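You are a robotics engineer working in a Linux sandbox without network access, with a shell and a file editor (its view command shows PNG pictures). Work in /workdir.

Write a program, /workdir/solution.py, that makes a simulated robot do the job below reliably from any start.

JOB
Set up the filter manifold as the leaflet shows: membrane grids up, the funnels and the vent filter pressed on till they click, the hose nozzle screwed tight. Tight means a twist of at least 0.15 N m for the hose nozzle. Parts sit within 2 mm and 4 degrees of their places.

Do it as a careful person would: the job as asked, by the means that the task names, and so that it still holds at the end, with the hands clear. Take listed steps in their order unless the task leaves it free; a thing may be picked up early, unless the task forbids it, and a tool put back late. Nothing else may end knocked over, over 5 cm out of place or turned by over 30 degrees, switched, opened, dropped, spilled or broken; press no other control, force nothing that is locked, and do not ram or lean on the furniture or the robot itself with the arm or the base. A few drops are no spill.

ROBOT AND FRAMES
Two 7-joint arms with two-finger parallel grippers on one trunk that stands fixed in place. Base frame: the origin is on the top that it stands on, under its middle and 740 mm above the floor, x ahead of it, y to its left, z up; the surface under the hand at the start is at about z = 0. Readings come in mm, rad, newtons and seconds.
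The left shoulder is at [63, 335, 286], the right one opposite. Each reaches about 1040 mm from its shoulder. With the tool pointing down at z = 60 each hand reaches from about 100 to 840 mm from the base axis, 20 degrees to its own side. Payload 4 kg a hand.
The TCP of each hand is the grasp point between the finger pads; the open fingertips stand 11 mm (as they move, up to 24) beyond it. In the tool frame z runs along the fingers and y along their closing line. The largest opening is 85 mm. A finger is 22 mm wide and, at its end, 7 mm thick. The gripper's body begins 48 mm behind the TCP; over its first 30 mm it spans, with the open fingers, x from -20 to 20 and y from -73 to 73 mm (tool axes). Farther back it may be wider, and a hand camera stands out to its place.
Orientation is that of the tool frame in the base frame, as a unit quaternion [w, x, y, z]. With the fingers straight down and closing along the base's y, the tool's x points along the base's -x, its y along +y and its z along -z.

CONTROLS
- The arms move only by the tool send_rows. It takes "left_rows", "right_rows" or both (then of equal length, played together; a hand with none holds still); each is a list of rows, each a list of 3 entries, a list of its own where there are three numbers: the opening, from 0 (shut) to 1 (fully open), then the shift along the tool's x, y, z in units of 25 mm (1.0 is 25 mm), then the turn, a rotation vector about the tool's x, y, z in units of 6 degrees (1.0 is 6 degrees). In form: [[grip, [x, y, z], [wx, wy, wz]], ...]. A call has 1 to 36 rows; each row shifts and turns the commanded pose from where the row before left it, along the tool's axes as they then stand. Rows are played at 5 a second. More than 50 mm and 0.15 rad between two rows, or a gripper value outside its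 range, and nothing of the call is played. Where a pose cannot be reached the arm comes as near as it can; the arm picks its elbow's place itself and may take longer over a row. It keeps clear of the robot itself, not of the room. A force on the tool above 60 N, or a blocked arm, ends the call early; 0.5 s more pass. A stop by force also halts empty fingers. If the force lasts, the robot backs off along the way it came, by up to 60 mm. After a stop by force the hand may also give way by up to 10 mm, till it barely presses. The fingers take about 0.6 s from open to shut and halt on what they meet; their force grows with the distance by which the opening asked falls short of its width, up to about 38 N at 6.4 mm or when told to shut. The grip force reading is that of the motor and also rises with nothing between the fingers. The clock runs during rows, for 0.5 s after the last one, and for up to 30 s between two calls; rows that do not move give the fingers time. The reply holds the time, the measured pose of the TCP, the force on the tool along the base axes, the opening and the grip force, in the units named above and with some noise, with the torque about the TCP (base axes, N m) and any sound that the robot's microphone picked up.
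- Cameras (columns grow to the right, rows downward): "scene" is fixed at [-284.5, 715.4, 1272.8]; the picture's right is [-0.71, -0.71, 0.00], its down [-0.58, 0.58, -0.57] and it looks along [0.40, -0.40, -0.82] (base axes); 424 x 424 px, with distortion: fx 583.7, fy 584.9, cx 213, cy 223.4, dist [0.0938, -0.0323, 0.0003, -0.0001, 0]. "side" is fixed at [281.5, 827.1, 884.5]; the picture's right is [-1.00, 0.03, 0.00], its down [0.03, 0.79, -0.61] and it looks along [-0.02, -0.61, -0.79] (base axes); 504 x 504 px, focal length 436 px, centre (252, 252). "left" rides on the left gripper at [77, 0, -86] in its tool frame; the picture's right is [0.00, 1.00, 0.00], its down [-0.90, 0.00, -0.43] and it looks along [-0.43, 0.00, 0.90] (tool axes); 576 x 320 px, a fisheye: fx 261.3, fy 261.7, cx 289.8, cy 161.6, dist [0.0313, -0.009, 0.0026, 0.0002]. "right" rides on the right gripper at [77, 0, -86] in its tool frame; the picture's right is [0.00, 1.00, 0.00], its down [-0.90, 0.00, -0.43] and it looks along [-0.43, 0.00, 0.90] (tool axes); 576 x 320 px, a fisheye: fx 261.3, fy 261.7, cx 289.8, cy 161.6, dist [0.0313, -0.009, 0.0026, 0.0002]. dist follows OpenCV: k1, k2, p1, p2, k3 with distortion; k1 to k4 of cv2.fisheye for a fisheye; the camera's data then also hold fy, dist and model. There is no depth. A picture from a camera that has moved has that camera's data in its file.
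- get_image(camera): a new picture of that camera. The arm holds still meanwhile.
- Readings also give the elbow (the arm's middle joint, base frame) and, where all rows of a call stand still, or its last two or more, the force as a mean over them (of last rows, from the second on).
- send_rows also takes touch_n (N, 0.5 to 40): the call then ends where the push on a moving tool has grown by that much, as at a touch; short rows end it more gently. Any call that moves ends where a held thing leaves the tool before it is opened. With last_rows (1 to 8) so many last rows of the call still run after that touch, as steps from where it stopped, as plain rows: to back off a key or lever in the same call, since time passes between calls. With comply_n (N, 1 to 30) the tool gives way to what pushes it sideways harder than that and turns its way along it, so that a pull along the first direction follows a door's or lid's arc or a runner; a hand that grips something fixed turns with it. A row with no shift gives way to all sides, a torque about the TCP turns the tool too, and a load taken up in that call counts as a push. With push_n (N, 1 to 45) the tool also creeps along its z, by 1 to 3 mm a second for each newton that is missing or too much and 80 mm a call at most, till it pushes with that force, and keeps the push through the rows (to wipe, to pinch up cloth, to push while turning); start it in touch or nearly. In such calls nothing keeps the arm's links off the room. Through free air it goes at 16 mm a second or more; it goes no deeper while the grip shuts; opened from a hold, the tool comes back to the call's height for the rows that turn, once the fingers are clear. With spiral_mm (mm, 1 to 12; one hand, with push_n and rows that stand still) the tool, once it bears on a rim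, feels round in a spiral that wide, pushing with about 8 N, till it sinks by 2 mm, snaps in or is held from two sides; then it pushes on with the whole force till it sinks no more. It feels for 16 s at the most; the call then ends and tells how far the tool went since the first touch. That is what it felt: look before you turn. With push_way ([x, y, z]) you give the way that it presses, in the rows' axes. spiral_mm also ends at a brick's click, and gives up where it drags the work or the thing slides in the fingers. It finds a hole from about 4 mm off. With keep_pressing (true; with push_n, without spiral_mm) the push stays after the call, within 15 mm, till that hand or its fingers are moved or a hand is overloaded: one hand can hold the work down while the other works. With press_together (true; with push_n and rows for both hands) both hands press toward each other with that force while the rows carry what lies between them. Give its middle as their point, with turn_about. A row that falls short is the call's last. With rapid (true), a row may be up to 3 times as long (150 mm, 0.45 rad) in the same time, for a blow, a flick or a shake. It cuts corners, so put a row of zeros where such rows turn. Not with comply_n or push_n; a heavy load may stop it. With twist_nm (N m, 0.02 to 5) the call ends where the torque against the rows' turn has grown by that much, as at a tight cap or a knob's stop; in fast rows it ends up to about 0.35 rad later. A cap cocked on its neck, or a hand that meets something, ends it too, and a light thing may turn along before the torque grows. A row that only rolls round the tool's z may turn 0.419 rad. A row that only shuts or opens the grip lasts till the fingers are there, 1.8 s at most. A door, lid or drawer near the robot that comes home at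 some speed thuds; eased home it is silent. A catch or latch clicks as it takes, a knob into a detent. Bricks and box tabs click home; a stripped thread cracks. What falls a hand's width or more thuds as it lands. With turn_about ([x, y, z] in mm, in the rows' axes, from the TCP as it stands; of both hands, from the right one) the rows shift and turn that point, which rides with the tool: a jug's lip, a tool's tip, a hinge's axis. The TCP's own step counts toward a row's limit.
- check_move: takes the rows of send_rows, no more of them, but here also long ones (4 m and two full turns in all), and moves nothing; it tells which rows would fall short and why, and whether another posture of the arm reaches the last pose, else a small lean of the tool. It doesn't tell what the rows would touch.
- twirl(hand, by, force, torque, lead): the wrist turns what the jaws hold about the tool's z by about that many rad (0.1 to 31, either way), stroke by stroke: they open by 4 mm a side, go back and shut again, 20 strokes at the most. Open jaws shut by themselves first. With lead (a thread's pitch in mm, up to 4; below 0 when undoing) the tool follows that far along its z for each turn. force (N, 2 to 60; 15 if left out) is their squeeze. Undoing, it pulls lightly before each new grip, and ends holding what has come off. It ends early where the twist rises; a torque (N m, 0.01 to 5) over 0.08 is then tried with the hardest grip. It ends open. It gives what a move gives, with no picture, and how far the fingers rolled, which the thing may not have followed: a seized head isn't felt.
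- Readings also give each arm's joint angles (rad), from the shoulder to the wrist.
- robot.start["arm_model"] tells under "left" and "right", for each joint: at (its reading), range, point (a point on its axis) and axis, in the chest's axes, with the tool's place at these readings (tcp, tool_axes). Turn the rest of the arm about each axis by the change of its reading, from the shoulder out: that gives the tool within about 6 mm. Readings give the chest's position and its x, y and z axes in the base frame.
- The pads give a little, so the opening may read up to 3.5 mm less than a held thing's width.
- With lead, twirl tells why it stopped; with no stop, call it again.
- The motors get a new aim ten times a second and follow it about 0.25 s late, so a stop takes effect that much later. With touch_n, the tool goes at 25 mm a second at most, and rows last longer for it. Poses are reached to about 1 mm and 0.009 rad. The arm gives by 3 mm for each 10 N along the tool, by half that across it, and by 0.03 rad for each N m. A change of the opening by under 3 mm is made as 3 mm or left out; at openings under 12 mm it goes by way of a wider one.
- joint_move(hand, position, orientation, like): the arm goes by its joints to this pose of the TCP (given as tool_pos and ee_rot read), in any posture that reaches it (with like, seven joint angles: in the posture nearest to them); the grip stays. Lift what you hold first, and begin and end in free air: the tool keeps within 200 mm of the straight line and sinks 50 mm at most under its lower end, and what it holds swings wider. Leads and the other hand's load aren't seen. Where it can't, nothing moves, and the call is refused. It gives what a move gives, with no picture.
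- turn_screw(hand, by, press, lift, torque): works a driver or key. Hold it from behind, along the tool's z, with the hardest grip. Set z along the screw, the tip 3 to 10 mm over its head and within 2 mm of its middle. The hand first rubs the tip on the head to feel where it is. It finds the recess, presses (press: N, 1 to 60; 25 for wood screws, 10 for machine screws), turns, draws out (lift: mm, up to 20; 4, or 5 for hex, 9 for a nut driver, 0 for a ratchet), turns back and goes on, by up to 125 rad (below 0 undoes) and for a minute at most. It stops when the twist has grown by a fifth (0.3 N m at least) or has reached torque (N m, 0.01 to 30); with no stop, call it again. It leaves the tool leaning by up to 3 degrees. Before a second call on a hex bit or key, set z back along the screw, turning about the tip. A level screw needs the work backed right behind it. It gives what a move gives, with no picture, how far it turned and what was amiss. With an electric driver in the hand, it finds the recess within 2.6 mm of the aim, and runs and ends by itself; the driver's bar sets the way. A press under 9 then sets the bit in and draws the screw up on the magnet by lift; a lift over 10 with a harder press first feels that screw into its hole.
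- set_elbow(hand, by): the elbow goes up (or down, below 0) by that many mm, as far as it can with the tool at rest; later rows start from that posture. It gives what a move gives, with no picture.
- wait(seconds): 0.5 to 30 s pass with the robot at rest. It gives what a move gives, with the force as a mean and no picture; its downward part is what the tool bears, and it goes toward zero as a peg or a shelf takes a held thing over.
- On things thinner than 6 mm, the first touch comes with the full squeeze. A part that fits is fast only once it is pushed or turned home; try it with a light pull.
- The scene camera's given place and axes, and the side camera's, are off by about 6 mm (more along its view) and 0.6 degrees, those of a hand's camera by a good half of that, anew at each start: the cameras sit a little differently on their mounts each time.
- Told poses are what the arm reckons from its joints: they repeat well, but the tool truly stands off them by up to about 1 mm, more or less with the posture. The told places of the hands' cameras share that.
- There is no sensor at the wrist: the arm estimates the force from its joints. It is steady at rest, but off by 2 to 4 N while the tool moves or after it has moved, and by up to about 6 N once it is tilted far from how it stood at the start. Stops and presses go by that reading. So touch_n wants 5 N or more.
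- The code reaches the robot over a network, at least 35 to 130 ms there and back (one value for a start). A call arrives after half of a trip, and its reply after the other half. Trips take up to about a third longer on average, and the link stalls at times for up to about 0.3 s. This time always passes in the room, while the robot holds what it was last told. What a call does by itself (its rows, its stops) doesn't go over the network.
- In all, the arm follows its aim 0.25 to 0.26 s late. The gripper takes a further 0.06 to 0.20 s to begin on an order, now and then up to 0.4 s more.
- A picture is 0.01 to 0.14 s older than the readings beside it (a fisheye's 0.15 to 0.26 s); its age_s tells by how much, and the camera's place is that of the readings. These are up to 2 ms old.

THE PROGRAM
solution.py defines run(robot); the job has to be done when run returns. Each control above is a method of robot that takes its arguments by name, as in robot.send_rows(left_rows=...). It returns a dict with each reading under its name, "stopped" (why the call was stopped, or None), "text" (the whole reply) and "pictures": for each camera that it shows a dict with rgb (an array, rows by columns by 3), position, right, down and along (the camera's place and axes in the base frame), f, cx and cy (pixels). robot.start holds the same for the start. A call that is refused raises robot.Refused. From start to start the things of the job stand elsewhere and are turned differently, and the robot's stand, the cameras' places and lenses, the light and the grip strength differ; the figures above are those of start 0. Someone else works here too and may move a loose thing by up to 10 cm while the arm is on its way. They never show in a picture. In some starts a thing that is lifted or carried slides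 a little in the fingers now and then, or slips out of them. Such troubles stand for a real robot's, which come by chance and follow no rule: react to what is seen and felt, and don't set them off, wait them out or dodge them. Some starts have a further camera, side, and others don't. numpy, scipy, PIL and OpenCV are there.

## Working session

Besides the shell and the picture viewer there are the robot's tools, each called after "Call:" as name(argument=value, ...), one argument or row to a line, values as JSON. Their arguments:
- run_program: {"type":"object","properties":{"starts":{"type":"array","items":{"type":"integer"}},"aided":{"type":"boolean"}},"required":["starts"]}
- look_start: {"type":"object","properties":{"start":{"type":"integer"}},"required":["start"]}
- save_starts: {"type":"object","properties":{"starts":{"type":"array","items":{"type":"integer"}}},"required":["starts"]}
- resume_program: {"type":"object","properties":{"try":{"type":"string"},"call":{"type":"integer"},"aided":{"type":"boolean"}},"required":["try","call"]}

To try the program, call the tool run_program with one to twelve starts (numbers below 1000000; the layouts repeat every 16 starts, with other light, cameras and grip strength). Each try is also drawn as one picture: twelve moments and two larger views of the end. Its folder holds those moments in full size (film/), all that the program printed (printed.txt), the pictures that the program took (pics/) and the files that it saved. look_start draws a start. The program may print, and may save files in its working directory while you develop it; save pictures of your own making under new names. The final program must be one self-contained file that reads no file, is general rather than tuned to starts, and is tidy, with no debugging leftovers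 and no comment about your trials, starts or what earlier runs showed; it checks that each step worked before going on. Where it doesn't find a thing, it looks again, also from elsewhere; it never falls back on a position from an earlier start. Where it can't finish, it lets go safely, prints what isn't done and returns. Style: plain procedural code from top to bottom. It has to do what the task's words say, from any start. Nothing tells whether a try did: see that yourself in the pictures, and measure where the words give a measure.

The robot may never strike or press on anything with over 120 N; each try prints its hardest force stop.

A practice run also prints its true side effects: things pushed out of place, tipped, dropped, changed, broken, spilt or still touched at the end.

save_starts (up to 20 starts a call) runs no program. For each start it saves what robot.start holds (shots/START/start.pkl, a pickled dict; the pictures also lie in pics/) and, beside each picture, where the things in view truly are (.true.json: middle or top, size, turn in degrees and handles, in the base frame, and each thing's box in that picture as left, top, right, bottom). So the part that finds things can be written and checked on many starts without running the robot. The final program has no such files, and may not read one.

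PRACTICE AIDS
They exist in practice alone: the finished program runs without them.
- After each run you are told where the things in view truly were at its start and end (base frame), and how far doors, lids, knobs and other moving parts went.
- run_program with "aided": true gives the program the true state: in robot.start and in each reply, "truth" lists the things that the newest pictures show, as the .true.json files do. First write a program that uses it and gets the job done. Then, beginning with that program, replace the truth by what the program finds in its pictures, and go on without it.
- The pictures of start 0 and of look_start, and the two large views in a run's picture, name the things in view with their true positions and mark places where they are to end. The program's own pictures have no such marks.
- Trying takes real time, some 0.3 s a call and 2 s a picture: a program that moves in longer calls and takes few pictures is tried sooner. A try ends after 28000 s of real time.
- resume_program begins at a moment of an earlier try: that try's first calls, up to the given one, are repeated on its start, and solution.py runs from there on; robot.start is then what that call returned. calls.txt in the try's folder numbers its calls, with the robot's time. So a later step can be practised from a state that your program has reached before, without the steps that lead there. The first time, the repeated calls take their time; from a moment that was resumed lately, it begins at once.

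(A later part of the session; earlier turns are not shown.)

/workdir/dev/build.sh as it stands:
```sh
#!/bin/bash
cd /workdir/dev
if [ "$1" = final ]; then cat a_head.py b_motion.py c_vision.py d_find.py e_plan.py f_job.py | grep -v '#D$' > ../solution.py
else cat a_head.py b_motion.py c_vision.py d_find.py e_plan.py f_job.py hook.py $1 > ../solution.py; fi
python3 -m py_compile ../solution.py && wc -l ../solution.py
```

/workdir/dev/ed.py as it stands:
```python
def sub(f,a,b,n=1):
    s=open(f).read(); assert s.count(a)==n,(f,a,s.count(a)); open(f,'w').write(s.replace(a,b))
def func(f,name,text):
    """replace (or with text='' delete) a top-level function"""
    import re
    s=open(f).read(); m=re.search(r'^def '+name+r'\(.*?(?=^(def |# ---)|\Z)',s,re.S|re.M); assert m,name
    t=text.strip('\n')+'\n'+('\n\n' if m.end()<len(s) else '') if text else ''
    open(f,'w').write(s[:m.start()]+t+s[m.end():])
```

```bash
    say('  PUT DOWN', foot, upright, cost)  #D
    settle(hand, shifted(goal, 25 * UP))
    lower_onto(hand, goal)
    ease_off(hand)
    job.lost_at = foot + 20 * UP
    let_go(hand, plan.width + 3)
    examine(kind, job.lost_at)


def measure_hold(view, kind, hold):
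    """How the part sits between the fingers, which it may have slid or swung in; None if it isn't seen."""
    axes, tool = axes_of(view.pose), view.pose[:3]
    view = squeezed(view, min((view.width + 0.3) / PARTS[kind].width, 1))
    foot, axis = held_place(view.pose, hold)
    pivot = tool + (fingertip(view.width) - 6) * axes[:, 2]
    slides = grid(np.arange(-12, 13), [-1, 0, 1], np.arange(-12, 19, 1.5)) @ axes.T
    guesses = []
    for swing in range(-36, 37, 3):
        turn = Rotation.from_rotvec(swing * axes[:, 1], degrees=True)
        feet = pivot + turn.apply(foot - pivot) + slides
        scores = edge_match([view], kind, feet, turn.apply(axis))
        guesses.append((scores.max(), feet[scores.argmax()], turn.apply(axis)))
    turns = np.array([1.5 * axes[:, 0], 2 * axes[:, 1]])
    shifts = np.array([2 * axes[:, 0], axes[:, 1], 6 * unit(foot - view.eye[0])])
    fits = [refine([view], kind, foot, axis, (axes * [1, 0.5, 0.3]).T, turns / 2)]
    fits += [refine([view], kind, *guess[1:], shifts, turns) for guess in sorted(guesses, key=lambda guess: -guess[0])[:4]]
    scores = np.array([edge_match([view], kind, foot[None], axis)[0] + share for foot, axis, share in fits]) / 2
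    scores[0] += 0.04
    foot, axis, _ = fits[scores.argmax()]
    say('  hold', (foot - tool) @ axes - hold[0], np.degrees(axis @ axes - hold[1]), scores[0], scores[1:].max(), view.width, held_error(kind, foot, axis))  #D
    return ((foot - tool) @ axes, axis @ axes) if scores.max() > 0.3 else None


def take_over(plan):
    """The other hand takes hold of the part that is held out to it; says whether it has it."""
    giver, taker, kind = plan.hand, OTHER[plan.hand], plan.part.kind
    planned_foot, planned_axis = held_place(plan.meeting[0], plan.hold)
    plan.hold = measure_hold(look(giver), kind, plan.hold) or plan.hold
    foot, axis = held_place(tool_pose(giver), plan.hold)
    turn = Rotation.from_rotvec(np.cross(planned_axis, axis)).as_matrix()
    goal = pose_of(foot + turn @ (plan.meeting[1][:3] - planned_foot), turn @ axes_of(plan.meeting[1]))
    set_opening(taker, plan.width + 10)
    if not swing_to(taker, shifted(goal, -90 * axes_of(goal)[:, 2])):
        return False
    stopped = move(taker, shifted(goal, -60 * axes_of(goal)[:, 2])) or move(taker, goal, 5, touch_n=10)
    if stopped or settle(taker, goal):
        say('  TAKER STOPPED', gap_to(taker, goal), job.reply['stopped'])  #D
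        return False
    hold = hold_of(taker, foot, axis)
    set_opening(taker, 0)
    say('  taken', reading(taker, 'grip_width'), reading(taker, 'force'), reading(giver, 'grip_width'))  #D
    if holds(taker, plan.width):
        plan.hand, plan.hold, plan.meeting = taker, hold, None
    return plan.hand == taker


def hand_over(plan):
    """Passes the held part to the other hand and brings both arms back; says whether the other hand has it."""
    move(plan.hand, overhead(tool_pose(plan.hand), SWING_HEIGHT), 25)
    taken = swing_to(plan.hand, plan.meeting[0]) and holds(plan.hand, plan.width) and take_over(plan)
    job.busy, idle = plan.hand, OTHER[plan.hand]
    job.lost_at = reading(plan.hand, 'tool_pos')
    set_opening(idle, plan.width + 10)
    nudge(idle, -110 * axes_of(tool_pose(idle))[:, 2], 10)
    swing_to(idle, parking_pose(idle))
    swing_to(plan.hand, np.array([330, SIDE[plan.hand] * 100, SWING_HEIGHT, bearing(plan.hand, MEETING), 0, 0]))
    return taken and holds(plan.hand, plan.width)


# ---------------------------------------------------------------- fitting

def carry(plan, goal):
    """Takes the held part to the pose by the lowest way that is clear; gives why it was stopped, or None."""
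    hand, hull = plan.hand, hull_of(plan.part.kind, *plan.hold)[::3]
    spheres = np.vstack([hand_spheres(plan.width, 0), np.column_stack([hull, np.zeros(len(hull))])])
    for height in range(100, TRAVEL_HEIGHT, 25):
        way = crossing(hand, overhead(tool_pose(hand), height)[-1], overhead(goal, height)[-1])
        points = placed(spheres, way)
        room = np.minimum(room_round(points), points[..., 2] - 68) - spheres[:, 3]
        if room.min() > 12 and strain_of(hand, way).max() < 1:
            say('  carry', height)  #D
            return travel(hand, goal, height)
    return travel(hand, goal)


def measure_support(view, kind, hold, support):
    """Where the support's axis is seen past the held part; None if the support isn't as it should be."""
    rings = hull_of(kind, *held_place(view.pose, hold)).reshape(-1, 24, 3)
    view = without(view, [np.vstack(pair) for pair in zip(rings, rings[1:])], 3)
    _, foot = best_near([view], support.kind, support.foot, UP, 4, 0.5)
    foot, _, share = refine([view], support.kind, foot, UP, np.diag([1, 1, 0.2]))
    say('  support', support.kind, foot - support.foot, share)  #D
    if share < 0.4 or kind == 'funnel' and grid_shows(view, np.append(foot[:2], PARTS['membrane'].seat + 6), UP) is False:
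        return None
    return foot


def line_up(plan, support):
    """Carries the part to just over its support; gives the pose at which it will bear, or None."""
    hand, kind, part = plan.hand, plan.part.kind, PARTS[plan.part.kind]
    rise = part.entry - part.bears
    for _ in range(4):
        grip = grip_for(plan.hold)
        cost, goal = best_seating(hand, kind, grip, support)
        if np.isinf(cost):
            return None
        stopped = carry(plan, shifted(goal, (rise + 45) * UP - 25 * (grip[4] > -15) * heading(goal[3])))
        if not holds(hand, plan.width):
            return None
        if stopped: say('  CARRY', stopped, gap_to(hand, goal), joints_of(hand))  #D
        view = None if stopped else look(hand)
        hold = view and measure_hold(view, kind, plan.hold)
        if hold and angle_between(hold[1], plan.hold[1]) > 6:
            plan.hold = hold
            continue
        foot = measure_support(view, kind, hold, support) if hold else None
        if foot is not None:
            plan.hold, support.foot = hold, np.append(foot[:2], support.foot[2])
            exact = poses_for(grip_for(hold), np.append(foot[:2], part.bears), UP, goal[3] - grip[3])
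            stopped = move(hand, shifted(exact, (rise + 25) * UP)) or settle(hand, shifted(exact, (rise + 4) * UP))
            if not stopped and np.abs(gap_to(hand, shifted(exact, (rise + 4) * UP))).max() < 1.5:
                return exact
            say('  LINE UP', stopped, gap_to(hand, exact), joints_of(hand))  #D
            nudge(hand, 30 * UP, 10)
        job.refused.append((hand, goal))
    return None


def insert(plan, support):
    """Lowers the part into its support, feeling round if it lands on the rim; says whether it is in."""
    hand, part, job.clicked = plan.hand, PARTS[plan.part.kind], False
    allowed = np.clip((part.entry - part.bears) * 0.6, 2.5, 6)
    for _ in range(3):
        goal = line_up(plan, support)
        if goal is None:
            return False
        if lower_onto(hand, goal) > allowed and plan.part.kind != 'membrane' and holds(hand, plan.width):
            send(hand, still_rows(hand, 3), push_n=9, spiral_mm=4, push_way=(-axes_of(tool_pose(hand))[2]).tolist())
            say('  spiral', -gap_to(hand, goal), reading(hand, 'force') - job.rest_force, job.clicked)  #D
        if job.clicked or -gap_to(hand, goal)[2] < allowed:
            return True
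        nudge(hand, 30 * UP, 5)
    return False


def press_home(hand):
    """Presses down in short steps till the part clicks, and takes the push back."""
    for _ in range(20):
        if job.clicked or push_of(hand) > 35:
            break
        nudge(hand, -1.2 * UP)
    say('  pressed', _, push_of(hand), job.clicked)  #D
    ease_off(hand)


def press_with_fingertips(hand, kind):
    """Presses on the top of a part that the fingers have just let go of."""
    set_opening(hand, 2 * RIMS[kind] - 7)
    lower_onto(hand, shifted(tool_pose(hand), -HOVER * UP))
    press_home(hand)
    job.opening[hand] = PARTS[kind].width + SPARE
    nudge(hand, 40 * UP, 10)


def screw_home(plan):
    """Turns the held part clockwise, stroke by stroke, over its whole thread and till three strokes
    in a row meet the twist; says whether they did."""
    hand, grip, start = plan.hand, grip_for(plan.hold), tool_pose(plan.hand)
    stroke = poses_for(grip, held_place(start, plan.hold)[0], UP, start[3] - grip[3] - np.arange(0, STROKE + 1, 5))
    tight = 0
    log = ''  #D
    for turned in range(STROKE, 2 * THREAD, STROKE):
        tight = tight + 1 if send(hand, rows_to(hand, stroke[2], 10, 1.5), twist_nm=TWIST) else 0
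        log += str(tight)  #D
        move(hand, stroke[3:])
        if tight >= 3 and turned >= THREAD:
            say('  screwed', log)  #D
            return True
        set_opening(hand, plan.width + 9)
        move(hand, stroke[::-1])
        move(hand, stroke[0])
        set_opening(hand, 0)
    say('  NOT SCREWED', log)  #D
    return False


def sits_on(part, support):
    offset = part.foot - np.append(support.foot[:2], PARTS[part.kind].seat)
    return np.linalg.norm(offset[:2]) < 4 and abs(offset[2]) < 1.5 and angle_between(part.axis, UP) < 3


def note_fitted(part, support):
    part.foot, part.axis, part.port = np.append(part.foot[:2], PARTS[part.kind].seat), UP, support.port
    job.things = [thing for thing in job.things if thing is not part] + [part]


def check_seat(hand, kind, support, firm):
    """Looks at the part that has been let go, and again from two sides if in doubt. It is noted as
    fitted if it has clicked, or if it is firm and sits in its place."""
    view, seat = look(hand), np.append(support.foot[:2], PARTS[kind].seat)
    _, foot = best_near([view], kind, seat, UP, 4, 0.5)
    shifts = np.vstack([1.5 * np.eye(3)[:2], 6 * unit(seat - view.place)])
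    foot, axis, share = refine([view], kind, foot, UP, shifts, 3 * np.eye(3)[:2])
    say('  seat', foot - seat, angle_between(axis, UP), share, held_error(kind, foot, axis))  #D
    part = Record(kind=kind, foot=foot, axis=axis)
    if kind == 'membrane':
        turn_grid_up([view], part)
    if kind in RIMS and job.clicked or firm and share > 0.55 and sits_on(part, support):
        note_fitted(part, support)
    else:
        review_seat(kind, support, firm)


def review_seat(kind, support, firm):
    job.lost_at = np.append(support.foot[:2], PARTS[kind].seat + middle_of(kind))
    part = examine(kind, job.lost_at)
    if part and firm and sits_on(part, support):
        note_fitted(part, support)


def review_port(port):
    """Makes sure of what a part is to be fitted on."""
    *under, top = stack_on(port)
    if under:
        forget(top)
        review_seat(top.kind, under[-1], True)
    else:
        find_manifold_again()


def fit_part(kind, port):
    """One try at fitting a part of this kind on the port, or at getting one to lie so that it can be."""
    support = [thing for thing in stack_on(port) if thing.kind != 'membrane'][-1]
    parts, seatings = loose(kind), seating_grips(kind, support)
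    plan = plan_fitting(parts, seatings) or plan_passing(parts[-1], seatings)
    say(kind, port, plan and plan.note, 't', job.reply['time_s'])  #D
    if plan is None:
        plan, job.refused = plan_clearing(parts[-1]), []
        say('  CLEARING', plan and plan.note)  #D
        if plan is None:
            forget(parts[-1])
        elif pick_up(plan):
            put_down(plan, False)
        return
    if not pick_up(plan):
        return
    if not ((plan.meeting is None or hand_over(plan)) and insert(plan, support)):
        if reading(plan.hand, 'grip_width') > 4:
            put_down(plan, plan.meeting is None)
            review_port(port)
        return
    hand, firm = plan.hand, kind not in RIMS
    if kind in RIMS:
        press_home(hand)
    ease_off(hand)
    if kind == 'hose nozzle':
        firm = screw_home(plan)
    let_go(hand, plan.width)
    if kind in RIMS and not job.clicked:
        press_with_fingertips(hand, kind)
    check_seat(hand, kind, support, firm)


def steps_left():
    return [(kind, port) for kind, port in STEPS if not any(thing.kind == kind for thing in stack_on(port))]


def set_up():
    """Works through the steps in their order, till all are done or one can't be."""
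    tries = dict.fromkeys(STEPS, 0)
    while steps_left():
        kind, port = steps_left()[0]
        if tries[kind, port] >= 10:
            return
        if missing(kind):
            search_for(kind)
        if loose(kind):
            fit_part(kind, port)
        tries[kind, port] += 1 if loose(kind) or not missing(kind) else 2


def run(robot):
    vars(job).update(robot=robot, reply=robot.start, busy='right', clicked=False, things=[], stands=[], refused=[],
                     opening={hand: 85 for hand in HANDS}, mount={hand: np.zeros(6) for hand in HANDS},
                     lost_at=np.zeros(3))
    if take_stock():
        set_up()
    park(job.busy)
    for kind, port in steps_left():
        print(f'Not done: the {kind} on the port at {port} mm.')
E
python3 - <<'E'
from ed import *
sub('d_find.py',"found.append(Record(kind=kind, foot=foot, axis=axis, score=score))","found.append(Record(kind=kind, foot=foot, axis=axis, port=None, score=score))")
E
./build.sh
```

```text
1455 ../solution.pyTraceback (most recent call last):
  File "/tmp/e1.py", line 1, in <module>
    from ed import *
ModuleNotFoundError: No module named 'ed'
```

```bash
cd /workdir/dev && ls && cat /tmp/e1.py | head -50 && wc -l *.py
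```

```text
a_head.py
b_motion.py
ba0.py
ba1.py
ba2.py
build.sh
c_vision.py
cal.pkl
cam0.py
col.py
common.py
d_find.py
digest.py
e_plan.py
ed.py
f_job.py
hook.py
lay.py
lib0.py
lib1.py
old
sh.py
t1.py
t10.py
t11.py
t12.py
t13.py
t14.py
t15.py
t16.py
t17.py
t18.py
t2.py
t3.py
t4.py
t5.py
t6.py
t7.py
t8.py
t9.py
t_survey.py
t_survey2.py
vt.py
walls.py
x_jm.py
x_screw.py
from ed import *
f='a_head.py'
sub(f,"TRAVEL_HEIGHT = 300\n","CAMERA = np.array([77., 0., -86.])  # in the tool frame\nTRAVEL_HEIGHT = 300\nSWING_HEIGHT = 380  # height at which an arm may change its posture\nMEETING = np.array([370., 0., 400.])  # where a part passes from hand to hand\n")
sub(f,"TWIST = 0.2 ","THREAD = 1170  # turn that takes the hose nozzle over its whole thread\nTWIST = 0.2 ")
s=open(f).read()
a=s.index("# width: across the gripped band"); b=s.index("# Places (x, y, yaw)")
s=s[:a]+'''# width: across the gripped band; band: the heights of that band; low: the lowest place for a
# fingertip; waist: the height at which it is held for turning over; stands: the foot's height where
# the part is laid out; entry, bears and seat: the foot's height where it passes its support's rim,
# where it comes to bear and where it is home; clear: the least score that counts as seeing it.
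PARTS = {
    'hose nozzle': Record(width=28, band=(0, 16), low=2, waist=8, stands=0, entry=79, bears=73, seat=68, clear=0.4),
    'vent filter': Record(width=38, band=(17, 27), low=15, waist=22, stands=5, entry=76, bears=64, seat=63, clear=0.4),
    'bung': Record(width=35, band=(15, 30), low=17, waist=22, stands=0, entry=102, bears=86, seat=86, clear=0.4),
    'filter base': Record(width=48, band=(32, 46), low=27, waist=39, stands=5, entry=116, bears=88, seat=88, clear=0.5),
    'membrane': Record(width=40, band=(0, 6), low=0.5, waist=3, stands=22, entry=134, bears=133.5, seat=131, clear=0.7),
    'funnel': Record(width=57, band=(42, 68), low=42, waist=24, stands=0, entry=137, bears=128.5, seat=127, clear=0.33),
}
RIMS = {'vent filter': 12, 'funnel': 27.5}  # the parts that click, and the radius at which their top bears a finger

# What stands under each laid-out part: a block's half length, half width and top, and a post's radius and top.
STANDS = {'vent filter': ([0, 0, 0], 35, 18), 'filter base': ([33, 25, 26], 0, 0), 'membrane': ([33, 25, 7], 13, 22)}

# Half of the manifold's pipe and one of its legs, as boxes (low and high corner) in its own frame.
BODY = [([-9, -15, 33], [200, 15, 63]), ([192, -50, 0], [208, 50, 30]), ([192, -34, 0], [208, 34, 70])]

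# Ports go by their distance from the manifold's middle toward the vent.
PORTS = {-165: 'stud', -100: 'cup', 0: 'cup', 100: 'cup', 165: 'socket'}
STACKS = {'stud': ['hose nozzle'], 'socket': ['vent filter'], 'cup': ['bung', 'filter base', 'membrane', 'funnel']}
STEPS = [(kind, port) for kind in PARTS for port, name in PORTS.items() if kind in STACKS[name]]

'''+s[b:]
open(f,'w').write(s)
func(f,'angle_between','''
def angle_between(a, b):
    return np.degrees(np.arccos(np.clip(a @ b, -1, 1)))


def turn_about_z(angle):
    return Rotation.from_euler('z', angle, degrees=True).as_matrix()
''')
sub(f,"def axes_of(pose):",'''def hull_of(kind, foot, axis):
    """Points on the circles of a body's outline, circle by circle."""
    return foot + circles(SHAPES[kind].outline, 24) @ frame_of(axis).T


def middle_of(kind):
    return np.mean([height for _, height in SHAPES[kind].tinted])


   134 a_head.py
   145 b_motion.py
    28 ba0.py
    75 ba1.py
    74 ba2.py
   173 c_vision.py
    20 cam0.py
    17 col.py
    33 common.py
   134 d_find.py
    23 digest.py
   250 e_plan.py
     8 ed.py
   576 f_job.py
    43 hook.py
    20 lay.py
    40 lib0.py
   102 lib1.py
    11 sh.py
    17 t1.py
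    17 t10.py
    18 t11.py
    10 t12.py
     9 t13.py
    16 t14.py
    19 t15.py
    25 t16.py
    12 t17.py
    31 t18.py
    14 t2.py
    38 t3.py
    15 t4.py
     6 t5.py
    16 t6.py
    15 t7.py
     9 t8.py
    19 t9.py
    85 t_survey.py
    97 t_survey2.py
    38 vt.py
    18 walls.py
    31 x_jm.py
    15 x_screw.py
  2496 total
```

```bash
cd /workdir/dev && PYTHONPATH=/workdir/dev python3 /tmp/e1.py && ./build.sh && cat a_head.py b_motion.py
```

```text
1556 ../solution.py
"""Sets up the filter manifold: hose nozzle, vent filter, bungs, bases, membranes, funnels.

Lengths are in mm and angles in degrees. A tool pose is [x, y, z, yaw, lean, roll]: yaw is the
heading of the hand's camera side, and a positive lean lifts that side. Every part is a body of
revolution, given by its foot (the middle of its underside) and its axis.
"""
from types import SimpleNamespace as Record

import cv2
import numpy as np
from scipy.optimize import least_squares
from scipy.spatial.transform import Rotation

HANDS = ('left', 'right')
OTHER = {'left': 'right', 'right': 'left'}
SIDE = {'left': 1, 'right': -1}
COLUMN = {'left': np.array([60., 330.]), 'right': np.array([60., -330.])}
UP = np.array([0., 0., 1.])
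FLIP = np.diag([1., -1., -1.])
CAMERA = np.array([77., 0., -86.])  # in the tool frame
TRAVEL_HEIGHT = 300
SWING_HEIGHT = 380  # height at which an arm may change its posture
MEETING = np.array([370., 0., 400.])  # where a part passes from hand to hand
HOVER = 55  # height over a grip from which the part is looked at
SPARE = 14  # how much wider than a part the fingers open
STROKE = 45  # turn of one screwing stroke
THREAD = 1170  # turn that takes the hose nozzle over its whole thread
TWIST = 0.2  # N m to which the hose nozzle is tightened

# outline: the cut through the body as (radius, height); rings: the circles that show as edges;
# tinted: circles that show its colour.
SHAPES = {
    'cup': Record(
        outline=[(0, 85), (12.6, 85), (12.6, 100.5), (14, 102), (18, 102), (18, 78.5), (0, 78.5)],
        rings=[(18, 102), (12.6, 100.5), (18, 78.5)], colour='grey', tinted=[(15.5, 102)]),
    'stud': Record(
        outline=[(0, 79), (5, 79), (5, 68), (11, 68), (11, 58), (0, 58)],
        rings=[(5, 79), (11, 68)], colour='grey', tinted=[(3, 79), (8, 68)]),
    'socket': Record(
        outline=[(0, 63), (4.2, 63), (4.2, 74.5), (5.5, 76), (9.2, 76), (9.2, 58), (0, 58)],
        rings=[(9.2, 76), (4.3, 74.5)], colour='grey', tinted=[(7, 76)]),
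    'hose nozzle': Record(
        outline=[(0, 30), (3.3, 30), (3.3, 42), (5.2, 42), (5.5, 20), (14, 16), (14, 0), (0, 0)],
        rings=[(14, 16), (14, 0), (5.2, 42), (3.3, 42)], colour='yellow', tinted=[(10, 8), (3, 27)]),
    'vent filter': Record(
        outline=[(0, 45), (3.3, 45), (3.3, 29), (19, 27), (19, 17), (3.3, 15), (3.3, 0), (0, 0)],
        rings=[(19, 27), (19, 17), (3.3, 45)], colour='yellow', tinted=[(16, 22)]),
    'bung': Record(
        outline=[(4.7, 0), (4.7, 29), (5.5, 30), (17.4, 30), (17.4, 15), (11.7, 15), (11.3, 0)],
        rings=[(17.4, 30), (5.1, 29.4), (17.3, 15.2), (11.3, 0), (4.7, 0)], colour='red', tinted=[(14, 22), (9, 7)]),
    'filter base': Record(
        outline=[(0, 43), (21, 43), (21, 46), (23.9, 46), (23.9, 32), (4, 32), (4, 0), (0, 0)],
        rings=[(23.8, 46), (21, 45.8), (23.9, 32), (3.2, 43.4)], colour='white', tinted=[(20, 39), (10, 39)]),
    'membrane': Record(
        outline=[(0, 6), (20, 6), (20, 0), (0, 0)],
        rings=[(20, 6), (20, 0)], colour='white', tinted=[(17, 3), (8, 3)]),
    'funnel': Record(
        outline=[(0, 10.3), (27.3, 10.3), (28.5, 68), (27.1, 0), (0, 0)],
        rings=[(28.5, 68), (26.6, 68), (27.1, 0), (27.2, 10), (17.8, 10.3)], colour='grey', tinted=[(23, 20), (23, 45)]),
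}

# width: across the gripped band; band: the heights of that band; low: the lowest place for a
# fingertip; waist: the height at which it is held for turning over; stands: the foot's height where
# the part is laid out; entry, bears and seat: the foot's height where it passes its support's rim,
# where it comes to bear and where it is home; clear: the least score that counts as seeing it.
PARTS = {
    'hose nozzle': Record(width=28, band=(0, 16), low=2, waist=8, stands=0, entry=79, bears=73, seat=68, clear=0.4),
    'vent filter': Record(width=38, band=(17, 27), low=15, waist=22, stands=5, entry=76, bears=64, seat=63, clear=0.4),
    'bung': Record(width=35, band=(15, 30), low=17, waist=22, stands=0, entry=102, bears=86, seat=86, clear=0.4),
    'filter base': Record(width=48, band=(32, 46), low=27, waist=39, stands=5, entry=116, bears=88, seat=88, clear=0.5),
    'membrane': Record(width=40, band=(0, 6), low=0.5, waist=3, stands=22, entry=134, bears=133.5, seat=131, clear=0.7),
    'funnel': Record(width=57, band=(42, 68), low=42, waist=24, stands=0, entry=137, bears=128.5, seat=127, clear=0.33),
}
RIMS = {'vent filter': 12, 'funnel': 27.5}  # the parts that click, and the radius at which their top bears a finger

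# What stands under each laid-out part: a block's half length, half width and top, and a post's radius and top.
STANDS = {'vent filter': ([0, 0, 0], 35, 18), 'filter base': ([33, 25, 26], 0, 0), 'membrane': ([33, 25, 7], 13, 22)}

# Half of the manifold's pipe and one of its legs, as boxes (low and high corner) in its own frame.
BODY = [([-9, -15, 33], [200, 15, 63]), ([192, -50, 0], [208, 50, 30]), ([192, -34, 0], [208, 34, 70])]

# Ports go by their distance from the manifold's middle toward the vent.
PORTS = {-165: 'stud', -100: 'cup', 0: 'cup', 100: 'cup', 165: 'socket'}
STACKS = {'stud': ['hose nozzle'], 'socket': ['vent filter'], 'cup': ['bung', 'filter base', 'membrane', 'funnel']}
STEPS = [(kind, port) for kind in PARTS for port, name in PORTS.items() if kind in STACKS[name]]

# Places (x, y, yaw) from which the left hand looks over its side of the table, in rounds; the right hand mirrors them.
LOOKOUTS = [[(300, 110, 0), (300, 330, 0), (270, 540, 0)],
            [(130, 600, 70), (430, 480, 20), (230, 150, -70)],
            [(400, 0, -30), (400, 280, 120), (330, 660, 40)]]

job = Record()


# ---------------------------------------------------------------- geometry

def wrap(angle):
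    return (angle + 180) % 360 - 180


def unit(vector):
    return vector / (np.linalg.norm(vector, axis=-1, keepdims=True) + 1e-12)


def heading(angle):
    return np.stack([np.cos(np.radians(angle)), np.sin(np.radians(angle)), 0 * np.asarray(angle)], -1)


def angle_between(a, b):
    return np.degrees(np.arccos(np.clip(a @ b, -1, 1)))


def turn_about_z(angle):
    return Rotation.from_euler('z', angle, degrees=True).as_matrix()


def grid(*ranges):
    return np.stack(np.meshgrid(*ranges, indexing='ij'), -1).reshape(-1, len(ranges)).astype(float)


def frame_of(axis):
    """The base axes, tipped the shortest way till their z lies along the given axis."""
    hinge = unit(np.cross(UP, axis) + [1e-7, 0, 0])
    return Rotation.from_rotvec(hinge * angle_between(axis, UP), degrees=True).as_matrix()


def circles(rings, count):
    spokes = heading(np.arange(count) * 360 / count)
    return np.vstack([radius * spokes + height * UP for radius, height in rings])


def hull_of(kind, foot, axis):
    """Points on the circles of a body's outline, circle by circle."""
    return foot + circles(SHAPES[kind].outline, 24) @ frame_of(axis).T


def middle_of(kind):
    return np.mean([height for _, height in SHAPES[kind].tinted])


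def centre_of(thing):
    return thing.foot + middle_of(thing.kind) * thing.axis


def axes_of(pose):
    angles = np.asarray(pose, float)[..., 3:] * [1, -1, 1]
    return Rotation.from_euler('ZYX', angles, degrees=True).as_matrix() @ FLIP


def pose_of(place, axes):
    angles = Rotation.from_matrix(axes @ FLIP).as_euler('ZYX', degrees=True) * [1, -1, 1]
    return np.concatenate([place, angles], -1)


def bearing(hand, place):
    offset = np.asarray(place)[..., :2] - COLUMN[hand]
    return np.degrees(np.arctan2(offset[..., 1], offset[..., 0]))


def fingertip(width):
    """How far the fingertips stand beyond the TCP at this opening."""
    return np.sqrt(57.15 ** 2 - (width / 2 - 4.9) ** 2) - 32


# ---------------------------------------------------------------- moving

def reading(hand, name):
    return np.array(job.reply[f'{hand}_{name}'], float)


def tool_pose(hand):
    axes = Rotation.from_quat(np.roll(reading(hand, 'ee_rot'), -1)).as_matrix()
    return pose_of(reading(hand, 'tool_pos'), axes)


def shifted(pose, shift):
    return pose + np.concatenate([shift, 0 * shift], -1)


def gap_to(hand, goal):
    gap = goal - tool_pose(hand)
    return np.append(gap[:3], wrap(gap[3:]))


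def still_rows(hand, count):
    return [[job.opening[hand] / 85, [0, 0, 0], [0, 0, 0]]] * count


def rows_through(hand, poses, step, turn=7):
    """Rows that follow the line through the poses, in steps of at most so many mm and degrees."""
    change = np.diff(poses, axis=0)
    effort = np.maximum(np.linalg.norm(change[:, :3], axis=1) / step, np.linalg.norm(change[:, 3:], axis=1) / turn)
    total = np.append(0, np.cumsum(effort + 1e-9))
    marks = np.linspace(0, total[-1], int(total[-1]) + 2)
    poses = np.stack([np.interp(marks, total, column) for column in np.transpose(poses)], 1)
    axes = axes_of(poses)
    shifts = np.einsum('nij,ni->nj', axes[:-1], np.diff(poses[:, :3], axis=0)) / 25
    turns = Rotation.from_matrix(axes[:-1].transpose(0, 2, 1) @ axes[1:]).as_rotvec(degrees=True) / 6
    return [[job.opening[hand] / 85, shift.tolist(), turn.tolist()] for shift, turn in zip(shifts, turns)]


def rows_to(hand, goals, step, turn=7):
    poses = np.vstack([tool_pose(hand), goals])
    poses[:, 3:] = np.unwrap(poses[:, 3:], period=360, axis=0)
    return rows_through(hand, poses, step, turn)


def send(hand, rows, **options):
    """Plays the rows; gives why they were stopped, or None."""
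    for first in range(0, len(rows), 36):
        job.reply = job.robot.send_rows(**{f'{hand}_rows': rows[first:first + 36]}, **options)
        job.clicked |= any(sound in job.reply['text'] for sound in ('snap', 'click'))
        if job.reply['stopped']:
            break
    if 'left the tool' in (job.reply['stopped'] or ''):
        job.lost_at = reading(hand, 'tool_pos')
        say('  SLIP', job.lost_at)  #D
    return job.reply['stopped']


def move(hand, goals, step=20, **options):
    return send(hand, rows_to(hand, goals, step) + still_rows(hand, 1), **options)


def nudge(hand, shift, step=20, **options):
    return move(hand, shifted(tool_pose(hand), shift), step, **options)


def settle(hand, goal):
    """Goes to the pose and works off what the joints leave of the way."""
    stopped = move(hand, goal, 10)
    for _ in range(5):
        gap = gap_to(hand, goal)
        if stopped or (np.hypot(gap[0], gap[1]) < 0.35 and abs(gap[2]) < 0.6 and np.abs(gap[4:]).max() < 0.5):
            break
        stopped = move(hand, tool_pose(hand) + 0.6 * gap)
    return stopped


def set_opening(hand, width):
    job.opening[hand] = float(np.clip(width, 0, 85))
    send(hand, still_rows(hand, 2))


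def natural_joints(hand, poses):
    """The joint angles that reach the poses with the elbow at its highest, and the arm's span."""
    axes = axes_of(poses)
    wrist = poses[..., :3] - 309.5 * axes[..., 2]
    out, rise = np.linalg.norm(wrist[..., :2] - COLUMN[hand], axis=-1), wrist[..., 2] - 286
    span = np.hypot(out, rise)
    elbow = np.degrees(np.arccos(np.clip((span ** 2 - 421 ** 2 - 314 ** 2) / (2 * 421 * 314), -1, 1)))
    inner = np.arccos(np.clip((span ** 2 + 421 ** 2 - 314 ** 2) / (2 * 421 * span), -1, 1))
    shoulder, swing = np.degrees(np.arctan2(out, rise) - inner), bearing(hand, wrist)
    forearm = Rotation.from_euler('ZY', np.stack([swing, shoulder + elbow], -1), degrees=True).as_matrix()
    rest = np.swapaxes(forearm, -1, -2) @ axes * [-1, -1, 1]
    first, bend, roll = np.degrees([np.arctan2(rest[..., 1, 2], rest[..., 0, 2]), np.arccos(rest[..., 2, 2].clip(-1, 1)),
                                    np.arctan2(rest[..., 2, 1], -rest[..., 2, 0])])
    side = SIDE[hand]
    return np.stack([-side * swing, shoulder, 0 * swing, elbow, side * first, bend, side * roll], -1), span


def swing_to(hand, pose):
    """Goes by the joints to a pose in free air, in the arm's natural posture; says whether it got there."""
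    turn = np.roll(Rotation.from_matrix(axes_of(pose)).as_quat(), 1)
    try:
        job.reply = job.robot.joint_move(hand=hand, position=pose[:3].tolist(), orientation=turn.tolist(),
                                         like=np.radians(natural_joints(hand, pose)[0]).tolist())
    except job.robot.Refused:
        say('  swing refused', pose)  #D
        return False
    return not job.reply['stopped']


def raise_elbow(hand):
    """Turning the tool swings the elbow aside; this brings it back up."""
    highest = 286 + 421 * np.cos(np.radians(natural_joints(hand, tool_pose(hand))[0][1]))
    sag = highest - reading(hand, 'elbow')[2]
    if sag > 25:
        job.reply = job.robot.set_elbow(hand=hand, by=float(sag - 5))


def crossing(hand, start, goal):
    """Poses from start to goal that keep off the columns and the mast and don't wind the wrist up."""
    goal, joints = np.array(goal, float), np.degrees(reading(hand, 'joint angles'))
    wound = -SIDE[hand] * (joints[4] + joints[6])
    wound += wrap(start[3] - bearing(hand, start) - wound)
    goal[3] = start[3] - wound - bearing(hand, start) + bearing(hand, goal) + wrap(goal[3] - bearing(hand, goal))
    poses = np.linspace(start, goal, 60)
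    for centre in (*COLUMN.values(), np.zeros(2)):
        offset = poses[:, :2] - centre
        gap = np.linalg.norm(offset, axis=1)
        wanted = np.maximum(gap, np.minimum(200, np.linspace(gap[0], gap[-1], len(gap))))
        poses[:, :2] = centre + offset * (wanted / gap)[:, None]
    return poses


def overhead(pose, height=TRAVEL_HEIGHT):
    """The way from a pose near the work up to this height: back along the tool, then straight up."""
    axes = axes_of(pose)
    back = np.clip((height - pose[..., 2:3]) / -axes[..., 2, 2:], 0, 140)
    clear = shifted(pose, -back * axes[..., 2])
    return np.stack([clear, shifted(clear, np.maximum(height - clear[..., 2:3], 0) * UP)])


def travel(hand, goal, height=TRAVEL_HEIGHT):
    """Goes up, across and down to the pose; gives why it was stopped, or None."""
    if job.busy == OTHER[hand]:
        park(OTHER[hand])
    job.busy = hand
    shoulder_turned_over = abs(reading(hand, 'joint angles')[2]) > 1.2
    if shoulder_turned_over and not move(hand, overhead(tool_pose(hand), SWING_HEIGHT), 35):
        swing_to(hand, tool_pose(hand))
        height = TRAVEL_HEIGHT
    start, goal = tool_pose(hand), np.array(goal, float)
    up, down = overhead(start, height), np.vstack([overhead(goal, height)[::-1], goal])
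    across = crossing(hand, up[-1], down[0])
    down[:, 3] = across[-1, 3]
    stopped = send(hand, rows_through(hand, np.vstack([start, up, across]), 40 if job.opening[hand] else 25))
    if not stopped:
        raise_elbow(hand)
        stopped = move(hand, down, 35)
    if not stopped and np.abs(gap_to(hand, goal)).max() > 8:
        return 'fell short'
    return stopped


def parking_pose(hand):
    return np.array([170, SIDE[hand] * 620, 330, SIDE[hand] * 70, 0, 0.])


def park(hand):
    travel(hand, parking_pose(hand))
    job.busy = None
```

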